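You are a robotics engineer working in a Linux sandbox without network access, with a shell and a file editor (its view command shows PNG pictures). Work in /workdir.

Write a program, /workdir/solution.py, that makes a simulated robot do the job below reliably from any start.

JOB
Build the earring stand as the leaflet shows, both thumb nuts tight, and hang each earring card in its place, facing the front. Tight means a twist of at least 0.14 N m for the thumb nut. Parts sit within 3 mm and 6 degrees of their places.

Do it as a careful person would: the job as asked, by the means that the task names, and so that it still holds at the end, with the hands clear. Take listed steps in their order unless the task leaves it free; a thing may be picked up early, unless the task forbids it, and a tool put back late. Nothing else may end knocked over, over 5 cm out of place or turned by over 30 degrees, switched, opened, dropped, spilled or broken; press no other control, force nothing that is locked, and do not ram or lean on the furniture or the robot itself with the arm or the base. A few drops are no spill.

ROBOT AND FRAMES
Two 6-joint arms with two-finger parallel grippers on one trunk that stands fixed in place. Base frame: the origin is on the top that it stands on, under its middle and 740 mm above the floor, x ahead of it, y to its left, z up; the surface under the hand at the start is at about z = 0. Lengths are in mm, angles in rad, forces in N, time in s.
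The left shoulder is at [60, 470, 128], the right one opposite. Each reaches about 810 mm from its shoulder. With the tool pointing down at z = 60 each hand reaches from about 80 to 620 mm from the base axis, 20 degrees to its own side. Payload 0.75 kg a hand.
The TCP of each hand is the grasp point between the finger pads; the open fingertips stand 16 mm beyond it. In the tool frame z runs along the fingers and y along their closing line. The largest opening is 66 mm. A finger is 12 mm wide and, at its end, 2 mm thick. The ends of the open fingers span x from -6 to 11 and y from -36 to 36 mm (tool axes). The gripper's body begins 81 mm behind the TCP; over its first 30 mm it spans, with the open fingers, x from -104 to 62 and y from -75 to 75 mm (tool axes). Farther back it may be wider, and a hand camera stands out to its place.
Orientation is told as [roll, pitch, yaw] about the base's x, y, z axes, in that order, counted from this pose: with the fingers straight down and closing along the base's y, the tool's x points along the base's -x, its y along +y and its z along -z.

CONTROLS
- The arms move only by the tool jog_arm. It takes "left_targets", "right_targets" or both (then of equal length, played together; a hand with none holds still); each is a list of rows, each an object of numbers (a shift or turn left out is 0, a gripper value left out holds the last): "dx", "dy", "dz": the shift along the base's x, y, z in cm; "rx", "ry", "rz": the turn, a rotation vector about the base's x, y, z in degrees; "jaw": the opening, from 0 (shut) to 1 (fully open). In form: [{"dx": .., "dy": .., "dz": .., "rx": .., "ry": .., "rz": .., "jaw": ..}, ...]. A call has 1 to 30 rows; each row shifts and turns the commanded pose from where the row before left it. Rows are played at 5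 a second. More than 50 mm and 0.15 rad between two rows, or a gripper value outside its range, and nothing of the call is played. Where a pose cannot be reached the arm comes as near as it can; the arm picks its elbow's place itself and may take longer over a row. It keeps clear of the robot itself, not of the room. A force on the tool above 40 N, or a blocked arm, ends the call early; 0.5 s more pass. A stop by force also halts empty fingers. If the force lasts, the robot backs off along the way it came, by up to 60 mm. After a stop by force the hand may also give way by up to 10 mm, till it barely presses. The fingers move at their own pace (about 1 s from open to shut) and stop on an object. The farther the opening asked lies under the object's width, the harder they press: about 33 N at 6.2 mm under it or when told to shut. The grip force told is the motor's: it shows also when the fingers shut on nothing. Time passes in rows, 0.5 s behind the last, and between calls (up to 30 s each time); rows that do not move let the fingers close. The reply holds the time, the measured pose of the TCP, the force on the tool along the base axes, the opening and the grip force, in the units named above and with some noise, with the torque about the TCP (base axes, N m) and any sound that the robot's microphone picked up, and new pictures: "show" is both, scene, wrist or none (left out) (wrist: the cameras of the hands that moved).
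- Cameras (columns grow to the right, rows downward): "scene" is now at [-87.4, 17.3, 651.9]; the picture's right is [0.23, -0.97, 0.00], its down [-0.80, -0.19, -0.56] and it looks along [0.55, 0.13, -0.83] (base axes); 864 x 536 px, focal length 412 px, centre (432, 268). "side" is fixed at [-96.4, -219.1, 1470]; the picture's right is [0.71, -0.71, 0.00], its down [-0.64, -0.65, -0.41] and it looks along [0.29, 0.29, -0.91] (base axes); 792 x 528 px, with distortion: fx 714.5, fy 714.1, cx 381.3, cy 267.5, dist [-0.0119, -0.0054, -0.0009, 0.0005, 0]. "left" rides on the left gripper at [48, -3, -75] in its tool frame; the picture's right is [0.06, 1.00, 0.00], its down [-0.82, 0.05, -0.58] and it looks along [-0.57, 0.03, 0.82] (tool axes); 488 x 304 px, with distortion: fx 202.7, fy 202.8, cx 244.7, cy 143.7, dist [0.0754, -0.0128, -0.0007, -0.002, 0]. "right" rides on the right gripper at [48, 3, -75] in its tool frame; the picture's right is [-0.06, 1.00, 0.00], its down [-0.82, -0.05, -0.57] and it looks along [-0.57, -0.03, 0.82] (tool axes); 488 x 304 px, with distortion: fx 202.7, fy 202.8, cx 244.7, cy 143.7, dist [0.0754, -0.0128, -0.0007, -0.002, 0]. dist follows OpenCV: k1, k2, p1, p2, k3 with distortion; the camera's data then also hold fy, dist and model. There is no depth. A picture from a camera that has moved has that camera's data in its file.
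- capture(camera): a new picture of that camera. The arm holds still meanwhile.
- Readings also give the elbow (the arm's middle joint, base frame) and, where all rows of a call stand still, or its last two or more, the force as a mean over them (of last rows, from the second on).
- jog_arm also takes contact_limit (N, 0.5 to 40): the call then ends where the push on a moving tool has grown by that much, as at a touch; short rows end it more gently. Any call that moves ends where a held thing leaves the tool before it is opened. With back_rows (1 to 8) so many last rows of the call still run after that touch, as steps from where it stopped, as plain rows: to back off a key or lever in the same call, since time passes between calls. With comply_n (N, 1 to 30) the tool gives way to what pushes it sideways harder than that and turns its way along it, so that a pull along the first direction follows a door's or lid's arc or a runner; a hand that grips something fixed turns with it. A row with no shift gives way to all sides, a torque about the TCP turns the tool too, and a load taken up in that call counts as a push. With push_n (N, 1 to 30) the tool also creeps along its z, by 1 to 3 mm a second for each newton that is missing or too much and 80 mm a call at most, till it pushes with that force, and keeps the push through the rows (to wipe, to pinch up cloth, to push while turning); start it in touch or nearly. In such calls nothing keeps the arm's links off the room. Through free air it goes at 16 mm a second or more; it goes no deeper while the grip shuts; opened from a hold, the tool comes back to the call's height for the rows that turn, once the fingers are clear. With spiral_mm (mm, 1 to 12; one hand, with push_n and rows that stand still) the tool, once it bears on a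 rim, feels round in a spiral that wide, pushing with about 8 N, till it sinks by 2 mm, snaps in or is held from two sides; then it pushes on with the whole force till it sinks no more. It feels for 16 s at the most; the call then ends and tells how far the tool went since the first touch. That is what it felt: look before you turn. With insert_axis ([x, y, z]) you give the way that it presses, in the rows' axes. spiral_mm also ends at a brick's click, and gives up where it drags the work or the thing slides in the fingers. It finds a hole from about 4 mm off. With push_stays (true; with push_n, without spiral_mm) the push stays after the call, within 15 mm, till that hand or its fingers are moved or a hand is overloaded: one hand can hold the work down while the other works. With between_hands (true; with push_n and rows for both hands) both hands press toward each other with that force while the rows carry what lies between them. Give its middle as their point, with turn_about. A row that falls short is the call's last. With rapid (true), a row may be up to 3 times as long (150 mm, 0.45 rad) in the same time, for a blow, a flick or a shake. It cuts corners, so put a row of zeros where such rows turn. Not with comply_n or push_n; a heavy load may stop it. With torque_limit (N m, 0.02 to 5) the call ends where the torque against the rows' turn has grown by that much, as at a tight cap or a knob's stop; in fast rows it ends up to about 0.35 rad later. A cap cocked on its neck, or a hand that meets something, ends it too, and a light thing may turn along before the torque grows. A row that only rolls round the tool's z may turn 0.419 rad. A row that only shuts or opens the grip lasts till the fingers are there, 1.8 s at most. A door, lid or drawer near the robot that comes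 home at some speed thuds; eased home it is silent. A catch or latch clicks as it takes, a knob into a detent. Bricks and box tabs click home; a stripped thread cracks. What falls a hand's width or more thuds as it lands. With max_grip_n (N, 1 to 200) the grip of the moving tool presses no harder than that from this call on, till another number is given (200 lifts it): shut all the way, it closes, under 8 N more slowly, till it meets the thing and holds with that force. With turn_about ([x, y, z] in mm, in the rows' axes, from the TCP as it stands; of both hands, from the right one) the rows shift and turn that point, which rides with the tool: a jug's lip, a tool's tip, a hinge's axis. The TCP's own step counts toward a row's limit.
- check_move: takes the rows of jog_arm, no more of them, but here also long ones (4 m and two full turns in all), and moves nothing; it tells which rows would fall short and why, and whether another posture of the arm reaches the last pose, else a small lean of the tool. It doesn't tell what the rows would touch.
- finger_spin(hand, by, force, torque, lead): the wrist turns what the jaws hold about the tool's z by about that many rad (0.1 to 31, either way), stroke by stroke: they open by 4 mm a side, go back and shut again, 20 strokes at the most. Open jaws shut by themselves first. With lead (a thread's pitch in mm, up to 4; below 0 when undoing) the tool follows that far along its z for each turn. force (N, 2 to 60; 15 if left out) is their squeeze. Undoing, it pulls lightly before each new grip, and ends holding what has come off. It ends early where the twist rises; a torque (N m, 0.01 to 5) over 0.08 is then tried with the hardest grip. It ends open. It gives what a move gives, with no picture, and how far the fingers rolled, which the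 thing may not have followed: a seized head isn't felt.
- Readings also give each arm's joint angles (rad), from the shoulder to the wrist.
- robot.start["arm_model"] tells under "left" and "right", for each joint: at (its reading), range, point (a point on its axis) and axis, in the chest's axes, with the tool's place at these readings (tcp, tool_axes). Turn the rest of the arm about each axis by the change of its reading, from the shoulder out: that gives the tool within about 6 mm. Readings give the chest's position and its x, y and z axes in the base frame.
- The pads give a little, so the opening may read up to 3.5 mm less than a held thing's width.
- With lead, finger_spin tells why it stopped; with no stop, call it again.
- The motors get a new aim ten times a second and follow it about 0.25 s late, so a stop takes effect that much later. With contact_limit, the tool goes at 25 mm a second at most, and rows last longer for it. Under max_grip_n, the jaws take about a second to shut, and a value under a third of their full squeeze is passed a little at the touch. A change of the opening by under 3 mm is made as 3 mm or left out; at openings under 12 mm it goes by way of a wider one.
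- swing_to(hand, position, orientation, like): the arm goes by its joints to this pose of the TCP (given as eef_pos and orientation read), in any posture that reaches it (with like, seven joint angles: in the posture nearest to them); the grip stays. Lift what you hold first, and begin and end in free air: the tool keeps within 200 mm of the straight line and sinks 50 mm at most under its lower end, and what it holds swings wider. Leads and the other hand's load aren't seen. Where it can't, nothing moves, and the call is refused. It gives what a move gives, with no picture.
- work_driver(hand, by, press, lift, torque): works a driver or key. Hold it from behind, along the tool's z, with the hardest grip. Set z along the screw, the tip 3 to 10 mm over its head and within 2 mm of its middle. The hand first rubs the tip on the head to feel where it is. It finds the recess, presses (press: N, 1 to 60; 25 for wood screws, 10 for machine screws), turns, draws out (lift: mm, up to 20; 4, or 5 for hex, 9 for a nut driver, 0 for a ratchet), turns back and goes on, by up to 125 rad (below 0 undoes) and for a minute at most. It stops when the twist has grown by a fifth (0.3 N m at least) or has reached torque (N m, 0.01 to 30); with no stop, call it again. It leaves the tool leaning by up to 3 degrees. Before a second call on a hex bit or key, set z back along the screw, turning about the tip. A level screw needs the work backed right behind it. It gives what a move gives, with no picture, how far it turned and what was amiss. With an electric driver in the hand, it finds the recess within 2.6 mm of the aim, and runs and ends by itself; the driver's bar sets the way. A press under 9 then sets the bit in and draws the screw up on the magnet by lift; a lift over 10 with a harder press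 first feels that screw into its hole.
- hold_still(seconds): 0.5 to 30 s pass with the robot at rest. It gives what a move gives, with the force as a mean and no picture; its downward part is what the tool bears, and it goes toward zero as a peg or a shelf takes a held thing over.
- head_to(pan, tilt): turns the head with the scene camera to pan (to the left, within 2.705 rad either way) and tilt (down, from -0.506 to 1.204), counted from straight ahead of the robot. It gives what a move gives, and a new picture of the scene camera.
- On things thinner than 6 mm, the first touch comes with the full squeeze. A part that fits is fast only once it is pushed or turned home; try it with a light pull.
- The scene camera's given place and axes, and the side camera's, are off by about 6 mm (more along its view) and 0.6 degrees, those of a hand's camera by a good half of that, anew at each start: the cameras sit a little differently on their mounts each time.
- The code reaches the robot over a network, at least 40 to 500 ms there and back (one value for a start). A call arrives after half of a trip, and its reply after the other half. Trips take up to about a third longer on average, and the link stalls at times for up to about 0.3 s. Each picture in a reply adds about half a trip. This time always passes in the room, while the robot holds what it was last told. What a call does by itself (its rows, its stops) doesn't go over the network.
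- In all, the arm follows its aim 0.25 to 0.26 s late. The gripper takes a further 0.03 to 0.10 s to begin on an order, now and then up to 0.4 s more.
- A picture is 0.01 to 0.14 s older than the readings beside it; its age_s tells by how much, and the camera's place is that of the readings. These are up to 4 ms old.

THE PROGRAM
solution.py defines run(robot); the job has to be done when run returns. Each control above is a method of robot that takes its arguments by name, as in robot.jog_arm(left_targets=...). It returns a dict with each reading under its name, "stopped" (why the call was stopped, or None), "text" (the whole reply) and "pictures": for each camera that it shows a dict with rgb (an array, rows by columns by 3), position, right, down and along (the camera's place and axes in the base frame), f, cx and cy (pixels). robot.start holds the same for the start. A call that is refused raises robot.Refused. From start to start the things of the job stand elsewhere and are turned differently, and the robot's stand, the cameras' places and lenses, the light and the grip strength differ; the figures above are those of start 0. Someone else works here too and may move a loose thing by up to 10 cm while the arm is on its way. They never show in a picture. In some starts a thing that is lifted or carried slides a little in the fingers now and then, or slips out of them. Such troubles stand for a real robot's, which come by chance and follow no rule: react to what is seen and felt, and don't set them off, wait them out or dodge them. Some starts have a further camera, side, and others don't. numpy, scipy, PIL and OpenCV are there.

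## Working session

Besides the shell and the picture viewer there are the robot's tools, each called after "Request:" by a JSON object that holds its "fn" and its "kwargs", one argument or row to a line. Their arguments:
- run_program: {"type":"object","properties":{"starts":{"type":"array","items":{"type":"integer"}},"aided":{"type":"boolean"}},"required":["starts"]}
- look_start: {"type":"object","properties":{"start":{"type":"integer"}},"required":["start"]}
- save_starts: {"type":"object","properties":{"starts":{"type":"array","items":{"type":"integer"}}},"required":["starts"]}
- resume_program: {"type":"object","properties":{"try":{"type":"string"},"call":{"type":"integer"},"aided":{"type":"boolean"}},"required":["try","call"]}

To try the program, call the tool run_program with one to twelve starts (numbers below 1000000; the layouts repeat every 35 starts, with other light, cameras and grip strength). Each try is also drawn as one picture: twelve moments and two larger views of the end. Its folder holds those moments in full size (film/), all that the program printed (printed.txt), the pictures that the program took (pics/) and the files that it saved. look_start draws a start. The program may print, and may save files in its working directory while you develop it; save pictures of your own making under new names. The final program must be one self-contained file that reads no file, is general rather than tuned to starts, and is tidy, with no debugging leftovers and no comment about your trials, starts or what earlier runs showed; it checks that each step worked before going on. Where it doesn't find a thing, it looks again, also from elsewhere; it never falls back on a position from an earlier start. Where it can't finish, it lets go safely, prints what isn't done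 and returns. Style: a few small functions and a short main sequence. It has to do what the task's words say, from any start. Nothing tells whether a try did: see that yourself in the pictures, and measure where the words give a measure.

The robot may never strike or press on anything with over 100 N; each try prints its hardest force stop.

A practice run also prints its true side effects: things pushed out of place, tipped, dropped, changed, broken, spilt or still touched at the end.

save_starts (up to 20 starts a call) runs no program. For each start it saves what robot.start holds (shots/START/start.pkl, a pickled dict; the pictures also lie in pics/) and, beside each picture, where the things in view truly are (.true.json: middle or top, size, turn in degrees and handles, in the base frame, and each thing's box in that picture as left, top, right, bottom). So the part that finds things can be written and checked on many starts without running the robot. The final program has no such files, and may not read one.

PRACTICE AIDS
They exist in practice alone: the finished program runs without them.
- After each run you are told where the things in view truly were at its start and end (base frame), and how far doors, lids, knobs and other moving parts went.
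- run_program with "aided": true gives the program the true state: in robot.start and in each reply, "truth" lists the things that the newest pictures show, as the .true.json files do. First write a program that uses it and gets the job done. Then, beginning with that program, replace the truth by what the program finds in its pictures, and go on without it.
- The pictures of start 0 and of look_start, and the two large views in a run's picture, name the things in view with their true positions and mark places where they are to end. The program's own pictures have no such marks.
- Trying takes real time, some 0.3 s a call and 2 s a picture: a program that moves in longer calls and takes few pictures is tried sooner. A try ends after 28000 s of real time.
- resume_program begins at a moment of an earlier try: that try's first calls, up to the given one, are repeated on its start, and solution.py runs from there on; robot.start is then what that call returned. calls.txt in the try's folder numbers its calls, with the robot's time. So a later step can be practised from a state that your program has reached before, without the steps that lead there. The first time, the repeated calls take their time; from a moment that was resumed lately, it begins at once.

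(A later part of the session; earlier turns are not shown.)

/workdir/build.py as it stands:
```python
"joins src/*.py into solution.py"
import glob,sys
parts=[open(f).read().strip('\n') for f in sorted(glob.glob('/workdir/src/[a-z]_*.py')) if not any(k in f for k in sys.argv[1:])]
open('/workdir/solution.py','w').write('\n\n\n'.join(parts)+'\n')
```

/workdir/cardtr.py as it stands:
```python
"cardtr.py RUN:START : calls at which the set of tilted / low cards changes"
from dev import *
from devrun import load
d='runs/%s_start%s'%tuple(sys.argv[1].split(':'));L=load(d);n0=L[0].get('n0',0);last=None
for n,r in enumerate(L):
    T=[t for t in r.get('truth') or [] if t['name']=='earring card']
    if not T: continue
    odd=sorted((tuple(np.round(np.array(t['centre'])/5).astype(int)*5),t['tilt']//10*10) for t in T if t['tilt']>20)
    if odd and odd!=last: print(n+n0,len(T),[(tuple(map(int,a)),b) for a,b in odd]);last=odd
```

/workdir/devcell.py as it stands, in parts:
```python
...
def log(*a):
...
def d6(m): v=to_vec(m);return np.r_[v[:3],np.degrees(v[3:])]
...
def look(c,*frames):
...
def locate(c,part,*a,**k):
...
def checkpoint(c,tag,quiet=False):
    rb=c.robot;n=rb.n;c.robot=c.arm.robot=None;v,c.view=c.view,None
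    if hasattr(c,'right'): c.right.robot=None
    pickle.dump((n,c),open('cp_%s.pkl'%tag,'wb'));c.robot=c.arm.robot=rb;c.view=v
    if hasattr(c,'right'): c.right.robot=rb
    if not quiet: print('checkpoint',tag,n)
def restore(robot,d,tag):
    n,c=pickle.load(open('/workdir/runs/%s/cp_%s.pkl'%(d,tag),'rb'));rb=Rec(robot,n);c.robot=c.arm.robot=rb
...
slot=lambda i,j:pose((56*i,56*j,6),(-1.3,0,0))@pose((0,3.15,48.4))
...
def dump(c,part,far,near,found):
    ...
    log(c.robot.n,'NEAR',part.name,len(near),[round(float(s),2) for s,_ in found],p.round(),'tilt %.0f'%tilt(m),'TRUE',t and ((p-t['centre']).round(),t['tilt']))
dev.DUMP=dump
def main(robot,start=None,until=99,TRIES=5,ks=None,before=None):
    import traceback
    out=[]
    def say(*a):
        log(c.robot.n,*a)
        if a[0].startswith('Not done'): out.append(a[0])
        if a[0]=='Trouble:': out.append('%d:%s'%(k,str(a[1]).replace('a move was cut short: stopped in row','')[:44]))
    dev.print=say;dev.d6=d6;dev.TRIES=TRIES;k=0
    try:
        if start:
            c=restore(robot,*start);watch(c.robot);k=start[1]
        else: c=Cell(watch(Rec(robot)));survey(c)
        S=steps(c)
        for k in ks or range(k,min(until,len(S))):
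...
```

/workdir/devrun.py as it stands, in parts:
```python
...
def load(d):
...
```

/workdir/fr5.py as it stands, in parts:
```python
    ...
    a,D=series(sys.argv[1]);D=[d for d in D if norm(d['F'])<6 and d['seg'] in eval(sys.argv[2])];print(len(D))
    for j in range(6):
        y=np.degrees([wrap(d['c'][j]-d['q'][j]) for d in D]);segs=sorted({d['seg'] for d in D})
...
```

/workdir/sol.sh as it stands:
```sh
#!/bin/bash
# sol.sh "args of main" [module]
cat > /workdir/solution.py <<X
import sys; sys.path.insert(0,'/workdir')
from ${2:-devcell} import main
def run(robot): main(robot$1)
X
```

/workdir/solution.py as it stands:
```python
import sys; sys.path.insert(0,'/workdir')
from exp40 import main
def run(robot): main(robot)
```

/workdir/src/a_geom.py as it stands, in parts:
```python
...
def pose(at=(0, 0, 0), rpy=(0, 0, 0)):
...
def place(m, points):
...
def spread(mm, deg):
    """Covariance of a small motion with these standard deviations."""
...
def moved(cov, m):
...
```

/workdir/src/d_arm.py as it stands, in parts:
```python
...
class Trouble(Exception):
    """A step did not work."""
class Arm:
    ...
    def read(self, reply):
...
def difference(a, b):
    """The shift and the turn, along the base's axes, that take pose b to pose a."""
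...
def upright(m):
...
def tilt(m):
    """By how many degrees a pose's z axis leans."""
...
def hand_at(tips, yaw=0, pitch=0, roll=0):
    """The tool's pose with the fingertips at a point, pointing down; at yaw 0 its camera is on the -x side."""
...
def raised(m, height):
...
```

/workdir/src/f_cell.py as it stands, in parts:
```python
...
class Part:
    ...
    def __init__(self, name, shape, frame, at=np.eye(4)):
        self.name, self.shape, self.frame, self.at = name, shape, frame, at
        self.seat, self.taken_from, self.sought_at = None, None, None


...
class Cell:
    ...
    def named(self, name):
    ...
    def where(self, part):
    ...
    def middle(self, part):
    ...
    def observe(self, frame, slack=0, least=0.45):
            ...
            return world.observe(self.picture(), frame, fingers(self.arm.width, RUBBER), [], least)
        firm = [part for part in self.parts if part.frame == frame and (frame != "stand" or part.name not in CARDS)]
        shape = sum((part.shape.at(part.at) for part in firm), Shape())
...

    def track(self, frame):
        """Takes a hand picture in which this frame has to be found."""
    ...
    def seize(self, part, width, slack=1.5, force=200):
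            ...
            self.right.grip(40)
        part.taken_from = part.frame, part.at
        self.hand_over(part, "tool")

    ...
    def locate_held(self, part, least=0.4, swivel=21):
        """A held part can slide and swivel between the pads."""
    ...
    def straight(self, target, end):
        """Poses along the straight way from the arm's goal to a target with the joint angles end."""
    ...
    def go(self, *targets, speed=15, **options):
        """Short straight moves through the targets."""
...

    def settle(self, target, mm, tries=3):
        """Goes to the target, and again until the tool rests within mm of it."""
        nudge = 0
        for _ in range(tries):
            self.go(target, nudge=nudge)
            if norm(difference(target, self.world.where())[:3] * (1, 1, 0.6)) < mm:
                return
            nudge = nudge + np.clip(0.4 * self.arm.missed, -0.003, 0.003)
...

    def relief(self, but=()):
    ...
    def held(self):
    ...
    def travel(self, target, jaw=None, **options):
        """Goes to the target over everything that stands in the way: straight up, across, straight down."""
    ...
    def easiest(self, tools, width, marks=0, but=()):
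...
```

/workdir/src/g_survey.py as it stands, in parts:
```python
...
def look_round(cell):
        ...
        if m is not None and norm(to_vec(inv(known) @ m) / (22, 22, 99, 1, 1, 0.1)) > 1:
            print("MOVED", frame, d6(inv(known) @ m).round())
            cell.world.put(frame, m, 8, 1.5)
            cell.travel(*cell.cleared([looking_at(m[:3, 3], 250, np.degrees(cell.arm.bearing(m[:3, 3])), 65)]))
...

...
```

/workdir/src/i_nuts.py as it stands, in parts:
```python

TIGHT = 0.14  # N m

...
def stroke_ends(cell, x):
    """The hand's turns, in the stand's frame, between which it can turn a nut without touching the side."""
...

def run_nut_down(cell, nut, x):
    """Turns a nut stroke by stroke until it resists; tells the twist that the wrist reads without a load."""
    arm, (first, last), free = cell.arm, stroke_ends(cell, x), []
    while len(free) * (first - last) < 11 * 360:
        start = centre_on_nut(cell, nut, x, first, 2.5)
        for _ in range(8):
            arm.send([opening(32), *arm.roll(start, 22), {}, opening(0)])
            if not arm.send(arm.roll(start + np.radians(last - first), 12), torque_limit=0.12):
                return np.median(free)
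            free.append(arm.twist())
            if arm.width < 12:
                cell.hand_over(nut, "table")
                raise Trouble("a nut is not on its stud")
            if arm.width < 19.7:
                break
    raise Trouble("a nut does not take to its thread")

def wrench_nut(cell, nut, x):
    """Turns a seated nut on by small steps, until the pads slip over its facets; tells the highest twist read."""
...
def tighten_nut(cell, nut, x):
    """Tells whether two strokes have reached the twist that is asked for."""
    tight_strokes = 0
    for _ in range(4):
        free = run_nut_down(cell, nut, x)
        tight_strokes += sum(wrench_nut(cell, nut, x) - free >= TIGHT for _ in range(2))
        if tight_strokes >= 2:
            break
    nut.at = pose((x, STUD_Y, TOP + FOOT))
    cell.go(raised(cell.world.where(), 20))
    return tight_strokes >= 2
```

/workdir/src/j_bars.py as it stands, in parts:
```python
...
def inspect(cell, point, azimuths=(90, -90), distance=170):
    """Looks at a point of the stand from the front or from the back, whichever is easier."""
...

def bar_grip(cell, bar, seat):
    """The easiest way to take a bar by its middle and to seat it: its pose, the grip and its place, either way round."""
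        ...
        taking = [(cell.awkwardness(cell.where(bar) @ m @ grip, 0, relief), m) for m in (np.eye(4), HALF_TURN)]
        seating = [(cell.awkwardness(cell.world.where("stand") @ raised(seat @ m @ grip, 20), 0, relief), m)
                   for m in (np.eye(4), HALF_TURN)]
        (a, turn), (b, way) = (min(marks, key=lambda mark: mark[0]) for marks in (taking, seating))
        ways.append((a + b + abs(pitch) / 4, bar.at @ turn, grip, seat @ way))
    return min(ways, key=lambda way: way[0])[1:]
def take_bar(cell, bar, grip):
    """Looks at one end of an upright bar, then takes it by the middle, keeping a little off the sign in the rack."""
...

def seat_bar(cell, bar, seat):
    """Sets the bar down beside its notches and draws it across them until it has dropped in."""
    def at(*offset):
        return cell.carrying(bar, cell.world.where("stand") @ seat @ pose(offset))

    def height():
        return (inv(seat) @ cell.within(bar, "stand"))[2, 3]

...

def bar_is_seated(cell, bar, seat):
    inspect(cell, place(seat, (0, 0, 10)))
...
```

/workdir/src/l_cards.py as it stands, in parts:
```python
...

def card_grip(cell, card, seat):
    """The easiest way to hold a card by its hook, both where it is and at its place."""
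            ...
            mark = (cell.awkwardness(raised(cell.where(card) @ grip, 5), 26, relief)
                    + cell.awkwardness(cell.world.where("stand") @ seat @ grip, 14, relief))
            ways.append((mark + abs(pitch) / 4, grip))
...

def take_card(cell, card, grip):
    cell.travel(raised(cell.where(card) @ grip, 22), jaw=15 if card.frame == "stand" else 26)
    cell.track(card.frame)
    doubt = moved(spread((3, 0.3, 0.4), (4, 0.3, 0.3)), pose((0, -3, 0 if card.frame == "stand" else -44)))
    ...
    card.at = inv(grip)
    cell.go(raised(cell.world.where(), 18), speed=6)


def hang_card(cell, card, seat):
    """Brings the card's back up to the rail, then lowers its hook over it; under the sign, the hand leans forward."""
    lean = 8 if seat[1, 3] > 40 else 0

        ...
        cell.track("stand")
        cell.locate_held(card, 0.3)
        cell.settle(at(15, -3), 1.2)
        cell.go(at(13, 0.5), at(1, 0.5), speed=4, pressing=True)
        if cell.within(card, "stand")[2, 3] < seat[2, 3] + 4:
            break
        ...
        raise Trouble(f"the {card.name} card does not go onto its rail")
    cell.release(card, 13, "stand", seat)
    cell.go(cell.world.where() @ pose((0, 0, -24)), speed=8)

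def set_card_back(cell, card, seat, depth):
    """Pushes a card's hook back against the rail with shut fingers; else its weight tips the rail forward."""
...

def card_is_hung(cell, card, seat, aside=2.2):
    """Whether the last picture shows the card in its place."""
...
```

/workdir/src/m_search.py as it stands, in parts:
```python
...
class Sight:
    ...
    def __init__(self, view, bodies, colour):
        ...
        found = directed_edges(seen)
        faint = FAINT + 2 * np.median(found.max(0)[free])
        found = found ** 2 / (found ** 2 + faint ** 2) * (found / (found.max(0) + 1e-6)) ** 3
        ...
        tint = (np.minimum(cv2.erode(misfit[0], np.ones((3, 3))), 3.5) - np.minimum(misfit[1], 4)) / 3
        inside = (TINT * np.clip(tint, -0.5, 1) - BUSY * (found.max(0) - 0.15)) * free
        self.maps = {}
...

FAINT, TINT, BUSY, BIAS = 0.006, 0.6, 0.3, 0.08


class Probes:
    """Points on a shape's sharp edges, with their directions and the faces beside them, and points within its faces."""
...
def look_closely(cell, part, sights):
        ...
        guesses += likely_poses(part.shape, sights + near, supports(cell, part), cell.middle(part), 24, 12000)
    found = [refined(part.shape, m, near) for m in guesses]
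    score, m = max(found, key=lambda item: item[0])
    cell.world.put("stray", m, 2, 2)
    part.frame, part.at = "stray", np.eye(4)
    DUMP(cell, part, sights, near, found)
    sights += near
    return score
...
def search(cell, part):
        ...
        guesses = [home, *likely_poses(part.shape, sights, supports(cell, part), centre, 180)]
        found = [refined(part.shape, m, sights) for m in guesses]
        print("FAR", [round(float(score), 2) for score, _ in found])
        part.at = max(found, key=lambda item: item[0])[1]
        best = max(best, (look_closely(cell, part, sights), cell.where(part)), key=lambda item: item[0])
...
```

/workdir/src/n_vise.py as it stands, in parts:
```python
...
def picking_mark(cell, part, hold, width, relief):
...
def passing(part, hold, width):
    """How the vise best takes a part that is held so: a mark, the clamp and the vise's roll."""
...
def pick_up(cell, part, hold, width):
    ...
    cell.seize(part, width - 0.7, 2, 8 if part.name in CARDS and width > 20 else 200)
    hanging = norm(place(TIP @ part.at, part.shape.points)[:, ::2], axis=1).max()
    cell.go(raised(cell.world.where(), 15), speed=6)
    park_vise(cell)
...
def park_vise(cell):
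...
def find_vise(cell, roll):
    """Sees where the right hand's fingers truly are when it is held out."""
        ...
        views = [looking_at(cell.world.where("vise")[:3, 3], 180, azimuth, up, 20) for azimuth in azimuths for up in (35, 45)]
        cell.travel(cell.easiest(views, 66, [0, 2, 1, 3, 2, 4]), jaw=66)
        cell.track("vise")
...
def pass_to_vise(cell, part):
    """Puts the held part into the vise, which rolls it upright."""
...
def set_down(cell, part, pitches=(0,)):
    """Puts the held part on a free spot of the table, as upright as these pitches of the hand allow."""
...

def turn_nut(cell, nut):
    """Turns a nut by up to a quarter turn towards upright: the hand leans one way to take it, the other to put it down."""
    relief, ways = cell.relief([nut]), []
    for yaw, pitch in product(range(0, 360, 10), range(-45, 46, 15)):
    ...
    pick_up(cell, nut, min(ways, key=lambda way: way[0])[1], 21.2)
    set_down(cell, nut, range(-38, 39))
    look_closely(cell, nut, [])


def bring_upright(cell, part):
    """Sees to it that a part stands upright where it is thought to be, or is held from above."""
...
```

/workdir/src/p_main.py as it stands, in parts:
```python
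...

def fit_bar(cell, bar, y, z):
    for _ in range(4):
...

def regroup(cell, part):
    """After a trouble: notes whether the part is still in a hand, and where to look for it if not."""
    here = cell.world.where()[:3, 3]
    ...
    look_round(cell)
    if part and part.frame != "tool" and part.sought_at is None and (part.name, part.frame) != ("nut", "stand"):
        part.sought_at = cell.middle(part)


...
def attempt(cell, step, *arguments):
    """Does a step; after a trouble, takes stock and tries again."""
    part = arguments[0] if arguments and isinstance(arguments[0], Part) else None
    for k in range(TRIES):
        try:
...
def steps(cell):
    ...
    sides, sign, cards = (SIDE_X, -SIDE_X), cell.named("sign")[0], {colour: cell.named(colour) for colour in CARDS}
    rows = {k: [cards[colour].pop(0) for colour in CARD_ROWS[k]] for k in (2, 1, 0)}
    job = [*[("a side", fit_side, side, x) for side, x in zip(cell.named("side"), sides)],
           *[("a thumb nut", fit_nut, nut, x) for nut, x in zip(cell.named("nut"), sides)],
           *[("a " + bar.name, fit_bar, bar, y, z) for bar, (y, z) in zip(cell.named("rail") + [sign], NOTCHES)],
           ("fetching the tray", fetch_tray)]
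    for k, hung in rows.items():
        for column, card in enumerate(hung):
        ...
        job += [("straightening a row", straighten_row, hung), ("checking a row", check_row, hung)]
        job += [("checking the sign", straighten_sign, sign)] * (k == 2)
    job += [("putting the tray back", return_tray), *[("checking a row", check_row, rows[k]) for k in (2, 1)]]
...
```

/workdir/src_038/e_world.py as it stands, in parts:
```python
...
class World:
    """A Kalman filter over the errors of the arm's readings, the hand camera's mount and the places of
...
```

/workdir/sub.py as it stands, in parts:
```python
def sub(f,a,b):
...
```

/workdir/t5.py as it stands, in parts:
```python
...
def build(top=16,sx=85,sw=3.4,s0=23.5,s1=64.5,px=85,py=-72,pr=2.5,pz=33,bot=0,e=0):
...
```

View /workdir/v/a.png

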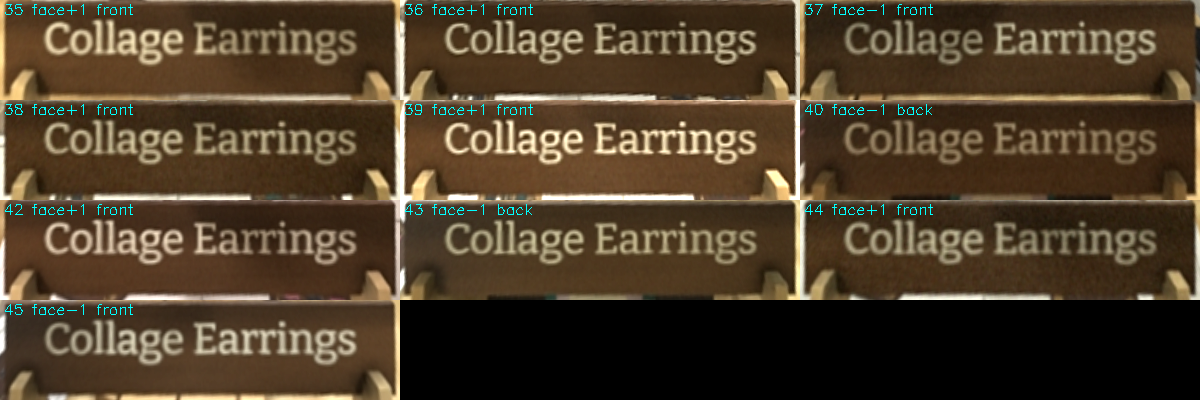

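```bash
cd /workdir && cp -r src src_039 && python3 - <<'E'
from sub import sub
# board-only tray, settle, askew
sub('f_cell.py','(frame != "stand" or part.name not in CARDS)]','(frame == "stray" or part.name not in CARDS)]')
sub('f_cell.py','''    def settle(self, target, mm, tries=3):
        """Goes to the target, and again until the tool rests within mm of it."""
        nudge = 0
        for _ in range(tries):
            self.go(target, nudge=nudge)
            if norm(difference(target, self.world.where())[:3] * (1, 1, 0.6)) < mm:
''','''    def settle(self, target, mm):
        """Goes to the target, and again until the tool rests within about mm of it."""
        nudge = 0
        for leeway in (1, 1, 1.3, 1.6, 2):
            self.go(target, nudge=nudge)
            if norm(difference(target, self.world.where())[:3] * (1, 1, 0.6)) < mm * leeway:
''')
sub('f_cell.py','''        self.seat, self.taken_from, self.sought_at = None, None, None
''','''        self.seat, self.taken_from, self.sought_at, self.askew = None, None, None, False
''')
sub('f_cell.py','''        part.taken_from = part.frame, part.at
''','''        part.taken_from, part.askew = (part.frame, part.at), False
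''')
# nuts
sub('i_nuts.py','''def run_nut_down(cell, nut, x):
    """Turns a nut stroke by stroke until it resists; tells the twist that the wrist reads without a load."""
    arm, (first, last), free = cell.arm, stroke_ends(cell, x), []
    while len(free) * (first - last) < 11 * 360:
''','''def run_nut_down(cell, nut, x):
    """Turns a nut stroke by stroke until it resists; tells the twists that the wrist has read on the way."""
    arm, (first, last), free = cell.arm, stroke_ends(cell, x), []
    while len(free) * (first - last) < 11 * 360:
''')
sub('i_nuts.py','''torque_limit=0.12):
                return np.median(free)
''','''torque_limit=0.1):
                return free
''')
sub('i_nuts.py','''    """Tells whether two strokes have reached the twist that is asked for."""
    tight_strokes = 0
    for _ in range(4):
        free = run_nut_down(cell, nut, x)
        tight_strokes += sum(wrench_nut(cell, nut, x) - free >= TIGHT for _ in range(2))
        if tight_strokes >= 2:
            break
    nut.at = pose((x, STUD_Y, TOP + FOOT))
    cell.go(raised(cell.world.where(), 20))
    return tight_strokes >= 2
''','''    """Tells whether two strokes have reached the twist that is asked for, over and above the wrist's friction."""
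    free, twists = [WRIST_FRICTION], [0, 0]
    while sorted(twists)[-2] < TIGHT and len(twists) < 12:
        if twists[-1] < TIGHT / 2:
            free += run_nut_down(cell, nut, x)
        twists.append(wrench_nut(cell, nut, x) - np.median(free))
    nut.at = pose((x, STUD_Y, TOP + FOOT))
    cell.go(raised(cell.world.where(), 20))
    return sorted(twists)[-2] >= TIGHT
''')
sub('i_nuts.py','TIGHT = 0.14  # N m','TIGHT, WRIST_FRICTION = 0.14, 0.045  # N m')
# bars: the seat belongs to the bar
s=open('src/j_bars.py').read()
s=s.replace('def bar_grip(cell, bar, seat):','def bar_grip(cell, bar):').replace('raised(seat @ m @ grip, 20)','raised(bar.seat @ m @ grip, 20)').replace('grip, seat @ way))','grip, bar.seat @ way))')
s=s.replace('def seat_bar(cell, bar, seat):','def seat_bar(cell, bar):').replace('cell.world.where("stand") @ seat @ pose(offset)','cell.world.where("stand") @ bar.seat @ pose(offset)').replace('(inv(seat) @ cell.within','(inv(bar.seat) @ cell.within').replace('"stand", seat)','"stand", bar.seat)')
a=s.index('def bar_is_seated');s=s[:a]+'''def bar_is_seated(cell, bar):
    inspect(cell, place(bar.seat, (0, 0, 10)))
    if not cell.locate(bar, spread((1.5, 1, 4), (2, 2, 0.5))):
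        raise Trouble(f"the {bar.name} is not on the stand")
    return place(inv(bar.seat) @ bar.at, [(SIDE_X, 0, 0), (-SIDE_X, 0, 0)])[:, 2].max() < 2.5


def sign_is_upright(cell, sign):
    sign.at = sign.seat
    inspect(cell, place(sign.seat, (0, 0, 20)))
    return cell.locate(sign, moved(spread((1, 0.5, 0.5), (4, 0.3, 0.3)), pose((0, 0, 6)))) and tilt(sign.at) < 3.5


def straighten_sign(cell, sign):
    """The sign can stay leaning in its notches; a grip on its top sets it upright."""
    grips = [sign.seat @ hand_at((0, 0, 39), yaw, pitch) for yaw in (0, 180) for pitch in (0, -10, 10, -20, 20)]
    stand = cell.world.where("stand")
    grip = inv(stand) @ cell.easiest([stand @ grip for grip in grips], 20, [0, 1, 1, 2, 2] * 2, [sign])
    cell.travel(raised(stand @ grip, 20), jaw=20)
    cell.track("stand")
    cell.settle(cell.world.where("stand") @ grip, 1)
    cell.arm.grip(0)
    cell.arm.grip(20)
    cell.go(raised(cell.world.where(), 20))
'''
open('src/j_bars.py','w').write(s)
# cards
s=open('src/l_cards.py').read()
s=s.replace('def card_grip(cell, card, seat):','def card_grip(cell, card):').replace('cell.world.where("stand") @ seat @','cell.world.where("stand") @ card.seat @')
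s=s.replace('def hang_card(cell, card, seat):','def hang_card(cell, card):').replace('if seat[1, 3] > 40','if card.seat[1, 3] > 40').replace('< seat[2, 3] + 4:','< card.seat[2, 3] + 6:').replace('"stand", seat)','"stand", card.seat)')
s=s.replace('def set_card_back(cell, card, seat, depth):','def set_card_back(cell, card, depth):')
s=s.replace('cell.locate_held(card, 0.3)','cell.locate(card, spread((1.5, 0.4, 1.2), (0.7, 2, 0.7)), 0.3)')
s=s.replace('''def take_card(cell, card, grip):
''','''def take_card(cell, card, grip):
    """Takes an upright card by its hook and rocks it free, for it can bind in its slot."""
''').replace('''    cell.go(raised(cell.world.where(), 18), speed=6)
''','''    tips = cell.world.where() @ inv(TIP)
    cell.go(*[raised(tips @ pose(rpy=(0, 0, 3 * (-1) ** k)) @ TIP, 2 * k) for k in range(1, 9)], speed=2, pressing=True)
    cell.go(raised(tips @ TIP, 22), speed=6)
''')
a=s.index('def card_is_hung');s=s[:a]+'''def card_is_hung(cell, card, aside=2):
    """Whether the last picture shows the card in its place."""
    seen = cell.locate(card, spread((2.5, 0.7, 1), (4, 0.5, 0.5)), 0.35)
    return seen and (abs((inv(card.seat) @ card.at)[:3, 3]) < (aside, 4, 2.5)).all()


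def stray_cards(cell, cards):
    """The cards of a row that are out of place, also at a second and closer look."""
    inspect(cell, place(cards[1].seat, (0, 0, -15)), (90,))
    amiss = []
    for card in [card for card in cards if not card_is_hung(cell, card)]:
        inspect(cell, place(card.seat, (0, 0, -15)), (90,), 145)
        if not card_is_hung(cell, card):
            amiss.append(card)
    return amiss
'''
open('src/l_cards.py','w').write(s)
# vise
sub('n_vise.py','''    hanging = norm(place(TIP @ part.at, part.shape.points)[:, ::2], axis=1).max()
''','''    part.askew, hanging = True, norm(place(TIP @ part.at, part.shape.points)[:, ::2], axis=1).max()
''')
sub('n_vise.py','cell.travel(cell.easiest(views, 66, [0, 2, 1, 3, 2, 4]), jaw=66)','cell.travel(cell.easiest(views, 66, [0, 2, 1, 3, 2, 4]), jaw=None if cell.held() else 66)')
sub('n_vise.py','''def turn_nut(cell, nut):
    """Turns a nut by up to a quarter turn towards upright: the hand leans one way to take it, the other to put it down."""
''','''def lift_nut(cell, nut):
    """Picks up a tilted nut with the hand leaning so that it can be put down more upright."""
''')
sub('n_vise.py','''    set_down(cell, nut, range(-38, 39))
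    look_closely(cell, nut, [])
''','')
sub('n_vise.py','''    for _ in range(4):
        if part.frame == "stray" and tilt(cell.where(part)) > 12:
            (turn_nut if part.name == "nut" else lift_stray)(cell, part)
        elif part.frame == "tool" and tilt(DOWN @ part.at) > 35 and part.name != "nut":
            pass_to_vise(cell, part)
        else:
            return
''','''    for _ in range(8):
        if part.frame == "stray" and tilt(cell.where(part)) > 12:
            (lift_nut if part.name == "nut" else lift_stray)(cell, part)
        elif part.frame != "tool" or not part.askew:
            return
        elif part.name == "nut":
            set_down(cell, part, range(-38, 39))
            look_closely(cell, part, [])
        else:
            pass_to_vise(cell, part)
''')
s=open('src/p_main.py').read()
a,b=s.index('def fit_bar'),s.index('def regroup')
s=s[:a]+'''def fit_bar(cell, bar):
    for _ in range(4):
        bring_upright(cell, bar)
        if bar.frame != "tool":
            bar.at, grip, bar.seat = bar_grip(cell, bar)
            take_bar(cell, bar, grip)
            park_vise(cell)
        seat_bar(cell, bar)
        if bar_is_seated(cell, bar):
            bar.at = bar.seat
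            return
    raise Trouble(f"the {bar.name} does not sit in both notches")


def fit_card(cell, card):
    for _ in range(5):
        bring_upright(cell, card)
        if card.frame != "tool":
            take_card(cell, card, card_grip(cell, card))
            park_vise(cell)
        hang_card(cell, card)
        cell.track("stand")
        if card_is_hung(cell, card, 1.7):
            return
    raise Trouble(f"the {card.name} card does not hang in its place")


def straighten_row(cell, cards, depth=4):
    for card in cards:
        set_card_back(cell, card, depth)


def check_row(cell, cards):
    """Sees to it that a row of cards hangs in place and straight."""
    for depth in (5.5, 7, 7, 7):
        amiss, leans = stray_cards(cell, cards), [tilt(card.at) for card in cards]
        if not amiss and np.median(leans) < 3.5 and max(leans) < 5.5:
            return
        for card in amiss:
            attempt(cell, fit_card, card)
        straighten_row(cell, cards, depth)
    print("Not done: a row of cards may not hang straight")


def check_sign(cell, sign):
    """Sees to it that the sign is down in its notches and upright."""
    if sign.frame != "stand" or sign.sought_at is not None or not bar_is_seated(cell, sign):
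        fit_bar(cell, sign)
    for _ in range(4):
        if sign_is_upright(cell, sign):
            return
        straighten_sign(cell, sign)
    print("Not done: the sign may not stand upright")


'''+s[b:]
s=s.replace('''def regroup(cell, part):
    """After a trouble: notes whether the part is still in a hand, and where to look for it if not."""''','''def regroup(cell, part, again):
    """After a trouble: looks round, and notes whether the part has to be sought or to be gripped anew."""''')
s=s.replace('''    if part and part.frame != "tool" and part.sought_at is None and (part.name, part.frame) != ("nut", "stand"):
        part.sought_at = cell.middle(part)
''','''    if not part or part.sought_at is not None or (part.name, part.frame) == ("nut", "stand"):
        return
    if part.frame != "tool" and (again or part.frame not in World.FLAT):
        part.sought_at = cell.middle(part)
    elif again and not part.askew:
        part.askew = True
        if part.name != "nut":
            find_vise(cell, passing(part, inv(part.at), cell.arm.width)[2])
''').replace('regroup(cell, part)\n','regroup(cell, part, k > 1)\n').replace('range(TRIES)','range(6)')
s=s.replace('''           *[("a " + bar.name, fit_bar, bar, y, z) for bar, (y, z) in zip(cell.named("rail") + [sign], NOTCHES)],
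           ("fetching the tray", fetch_tray)]
''','''           *[("a " + bar.name, fit_bar, bar) for bar in bars], ("fetching the tray", fetch_tray)]
    for bar, (y, z) in zip(bars, NOTCHES):
        bar.seat = pose((0, y, TOP + z - 14))
''').replace('''    rows = {k: [cards''','''    bars = cell.named("rail") + [sign]
    rows = {k: [cards''').replace('straighten_sign, sign)','check_sign, sign)')
open('src/p_main.py','w').write(s)
s=open('src/m_search.py').read()
s=s.replace('FAINT + 2','0.006 + 2').replace('TINT * np.clip','0.6 * np.clip').replace('BUSY * (','0.3 * (').replace('+ BIAS)','+ 0.08)').replace('FAINT, TINT, BUSY, BIAS = 0.006, 0.6, 0.3, 0.08\n\n\n','')
s=s.replace('''        print("FAR", [round(float(score), 2) for score, _ in found])\n''','').replace('    DUMP(cell, part, sights, near, found)\n','')
s=s.replace('''    found = [refined(part.shape, m, near) for m in guesses]
    score, m = max(found, key=lambda item: item[0])
''','''    score, m = max((refined(part.shape, m, near) for m in guesses), key=lambda item: item[0])
''').replace('''        found = [refined(part.shape, m, sights) for m in guesses]
        part.at = max(found, key=lambda item: item[0])[1]
''','''        part.at = max((refined(part.shape, m, sights) for m in guesses), key=lambda item: item[0])[1]
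''')
open('src/m_search.py','w').write(s)
sub('g_survey.py','''            print("MOVED", frame, d6(inv(known) @ m).round())\n''','')
s=open('src/n_vise.py').read();import re
open('src/n_vise.py','w').write(re.sub(r'    print\("HOLD".*\n','',s))
# the harness now hooks from outside
s=open('devcell.py').read()
s=s.replace('dev.DUMP=dump\n','''FOUND=[];_refined,_closely,_pick,_put=dev.refined,dev.look_closely,dev.pick_up,World.put
def refined(*a): r=_refined(*a);FOUND.append(r);return r
def look_closely(c,part,sights):
    n=len(sights);log(c.robot.n,'FAR',[round(float(s),2) for s,_ in FOUND]);FOUND.clear()
    r=_closely(c,part,sights);dump(c,part,sights[:n],sights[n:],list(FOUND));FOUND.clear();return r
def pick_up(c,part,hold,width):
    log(c.robot.n,'HOLD',width,d6(hold@inv(TIP))[:3].round(),round(tilt(c.where(part)@hold@DOWN)),round(picking_mark(c,part,hold,width,c.relief([part]))),part.name!='nut' and passing(part,hold,width)[::2]);return _pick(c,part,hold,width)
def put(W,name,m,mm,deg):
    if name in W.FLAT and name in W.origins and mm==8: log(W.arm.robot.n,'MOVED',name,d6(inv(W.where(name))@m).round())
    return _put(W,name,m,mm,deg)
dev.refined,dev.look_closely,dev.pick_up,World.put=refined,look_closely,pick_up,put
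''').replace("    try:\n        if start:","    c=None\n    try:\n        if start:").replace("    if hasattr(c,'right'): c.right.robot=rb\n    return c","    if hasattr(c,'right'): c.right.robot=rb\n    for p in c.parts: p.askew=getattr(p,'askew',False)\n    return c")
open('devcell.py','w').write(s)
E
cat devrun.py; python3 -c "import devcell"; python3 build.py; python3 -m pyflakes solution.py 2>/dev/null | head; grep -n "print(" solution.py
```

```text
import pickle,sys,os,traceback
class Rec:
    "records every reply (without pixels) for offline replay"
    def __init__(s,rb,n=0):
        s.rb=rb;s.Refused=rb.Refused;s.start=rb.start;s.f=open('rec.pkl','wb');s.n=n;s.put('start',{},{**rb.start,'n0':n})
    def put(s,name,kw,r):
        import cv2
        s.last=r;r=dict(r);r['pictures']={c:{**p,'rgb':cv2.imencode('.png',p['rgb'])[1]} for c,p in r.get('pictures',{}).items()}
        pickle.dump((name,kw,r),s.f);s.f.flush()
    def __getattr__(s,name):
        def call(**kw):
            r=getattr(s.rb,name)(**kw);s.n+=1;s.put(name,kw,r);return r
        return call
def load(d):
    import cv2
    out=[];f=open(d+'/rec.pkl','rb')
    while True:
        try: n,kw,r=pickle.load(f)
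        except EOFError: return out
        for p in r['pictures'].values(): p['rgb']=cv2.imdecode(p['rgb'],1)
        r['call']=n;r['kw']=kw;out.append(r)
1925:        print("Not done: a thumb nut slips in the fingers before it is tight")
1969:    print("Not done: a row of cards may not hang straight")
1980:    print("Not done: the sign may not stand upright")
2022:            print("Trouble:", trouble)
2068:        print(f"Not done: {', '.join(step[0] for step in job)} ({reason})")
```

```bash
cd /workdir
head -c 1500 mock.py; python3 -c "import pyflakes" ; cat > names.py <<'E'
"undefined or unused names in solution.py"
import ast,builtins,re
s=open('/workdir/solution.py').read();t=ast.parse(s)
defs={n.name for n in ast.walk(t) if isinstance(n,(ast.FunctionDef,ast.ClassDef))}|{n.id for n in ast.walk(t) if isinstance(n,ast.Name) and isinstance(n.ctx,ast.Store)}|{a.arg for n in ast.walk(t) if isinstance(n,ast.arguments) for a in n.args+n.kwonlyargs+[x for x in (n.vararg,n.kwarg) if x]}|{(a.asname or a.name) for n in ast.walk(t) if isinstance(n,(ast.Import,ast.ImportFrom)) for a in n.names}|{n.name for n in ast.walk(t) if isinstance(n,ast.ExceptHandler)}
print('undefined',{n.id for n in ast.walk(t) if isinstance(n,ast.Name)}-defs-set(dir(builtins)))
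print('unused',[d for d in defs if d and len(re.findall(r'\b%s\b'%d,s))==1])
import symtable
top=symtable.symtable(s,'s','exec');G={x.get_name() for x in top.get_symbols() if x.is_assigned() or x.is_imported() or x.is_namespace()}
def walk(tb):
    for x in tb.get_symbols():
        if x.is_global() and x.get_name() not in G and not hasattr(builtins,x.get_name()): print('global?',tb.get_name(),x.get_name())
    for c in tb.get_children(): walk(c)
walk(top);print(s.count('\n'),'lines; long:',sum(len(l)>124 for l in s.split('\n')))
E
python3 names.py
```

```text
from dropview import *
from nutset import SH
class R0: start=pickle.load(open('/workdir/shots/0/start.pkl','rb'))
def mock(parts):
    c=Cell(R0);
    for k,f,m in parts:
        if k in SH: c.add(k,SH[k],'table',m)
    return c
undefined set()
unused ['__add__']
2070 lines; long: 7Traceback (most recent call last):
  File "<string>", line 1, in <module>
    import pyflakes
ModuleNotFoundError: No module named 'pyflakes'
```

Request:
{"fn": "run_program", "kwargs": {
  "starts": [46]
}}

```text
start 46: the program ran to its end; ended at 1208 s after 613 calls; force stops 0; side effects: none; picture: runs/041_start46/film.png
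truly, at the start (base frame, mm): earring stand base middle [339.0, 188.0, 18.0], turned 168.0 degrees; stepped side middle [341.0, 505.0, 84.0], turned -85.0 degrees; stepped side middle [345.0, 465.0, 84.0], turned -85.0 degrees; card rail middle [347.0, 351.0, 32.0], turned 5.0 degrees; card rail middle [345.0, 377.0, 32.0], turned 5.0 degrees; card rail middle [342.0, 403.0, 32.0], turned 5.0 degrees; stall sign middle [340.0, 429.0, 45.0], turned 5.0 degrees; earring card middle [420.0, -22.0, 31.0], turned -92.0 degrees; earring card middle [366.0, 36.0, 31.0], turned -92.0 degrees; earring card middle [474.0, -80.0, 31.0], turned -92.0 degrees; earring card middle [363.0, -76.0, 31.0], turned -92.0 degrees; earring card middle [422.0, 34.0, 31.0], turned -92.0 degrees; earring card middle [476.0, -24.0, 31.0], turned -92.0 degrees; earring card middle [418.0, -78.0, 31.0], turned -92.0 degrees; earring card middle [364.0, -20.0, 31.0], turned -92.0 degrees; earring card middle [478.0, 32.0, 31.0], turned -92.0 degrees
truly, at the end (base frame, mm): earring stand base middle [340.0, 193.0, 18.0], turned 167.0 degrees; stepped side middle [423.0, 173.0, 84.0], turned 167.0 degrees; stepped side middle [257.0, 210.0, 84.0], turned 167.0 degrees; card rail middle [346.0, 217.0, 74.0], turned -13.0 degrees; card rail middle [337.0, 180.0, 102.0], turned -13.0 degrees; card rail middle [329.0, 143.0, 130.0], turned -13.0 degrees; stall sign middle [323.0, 118.0, 171.0], turned -13.0 degrees; earring card middle [396.0, 206.0, 61.0], turned 167.0 degrees; earring card middle [380.0, 132.0, 117.0], turned 167.0 degrees; earring card middle [295.0, 229.0, 61.0], turned 167.0 degrees; earring card middle [388.0, 169.0, 89.0], turned 167.0 degrees; earring card middle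 [337.0, 181.0, 89.0], turned 167.0 degrees; earring card middle [287.0, 192.0, 89.0], turned 167.0 degrees; earring card middle [278.0, 155.0, 117.0], turned 167.0 degrees; earring card middle [329.0, 143.0, 117.0], turned 167.0 degrees; earring card middle [345.0, 217.0, 61.0], turned 167.0 degrees
```

```bash
cd /workdir && cp solution.py solution_041.py; ls runs/041_start46 | head -20; cat runs/041_start46/printed.txt; grep -rl "truly\|middle" runs/041_start46 --include=*.txt --include=*.json | head -3; ls runs/041_start46/pics | tail -3; tail -3 runs/041_start46/calls.txt | cut -c1-200; ./sol.sh ",None,99,5"
```

```text
calls.txt
film
film.png
pics
printed.txt
solution.py
667_left.png
669_left.json
669_left.png
611 1203.0 s jog_arm
612 1203.1 s capture
613 1207.7 s jog_arm
```

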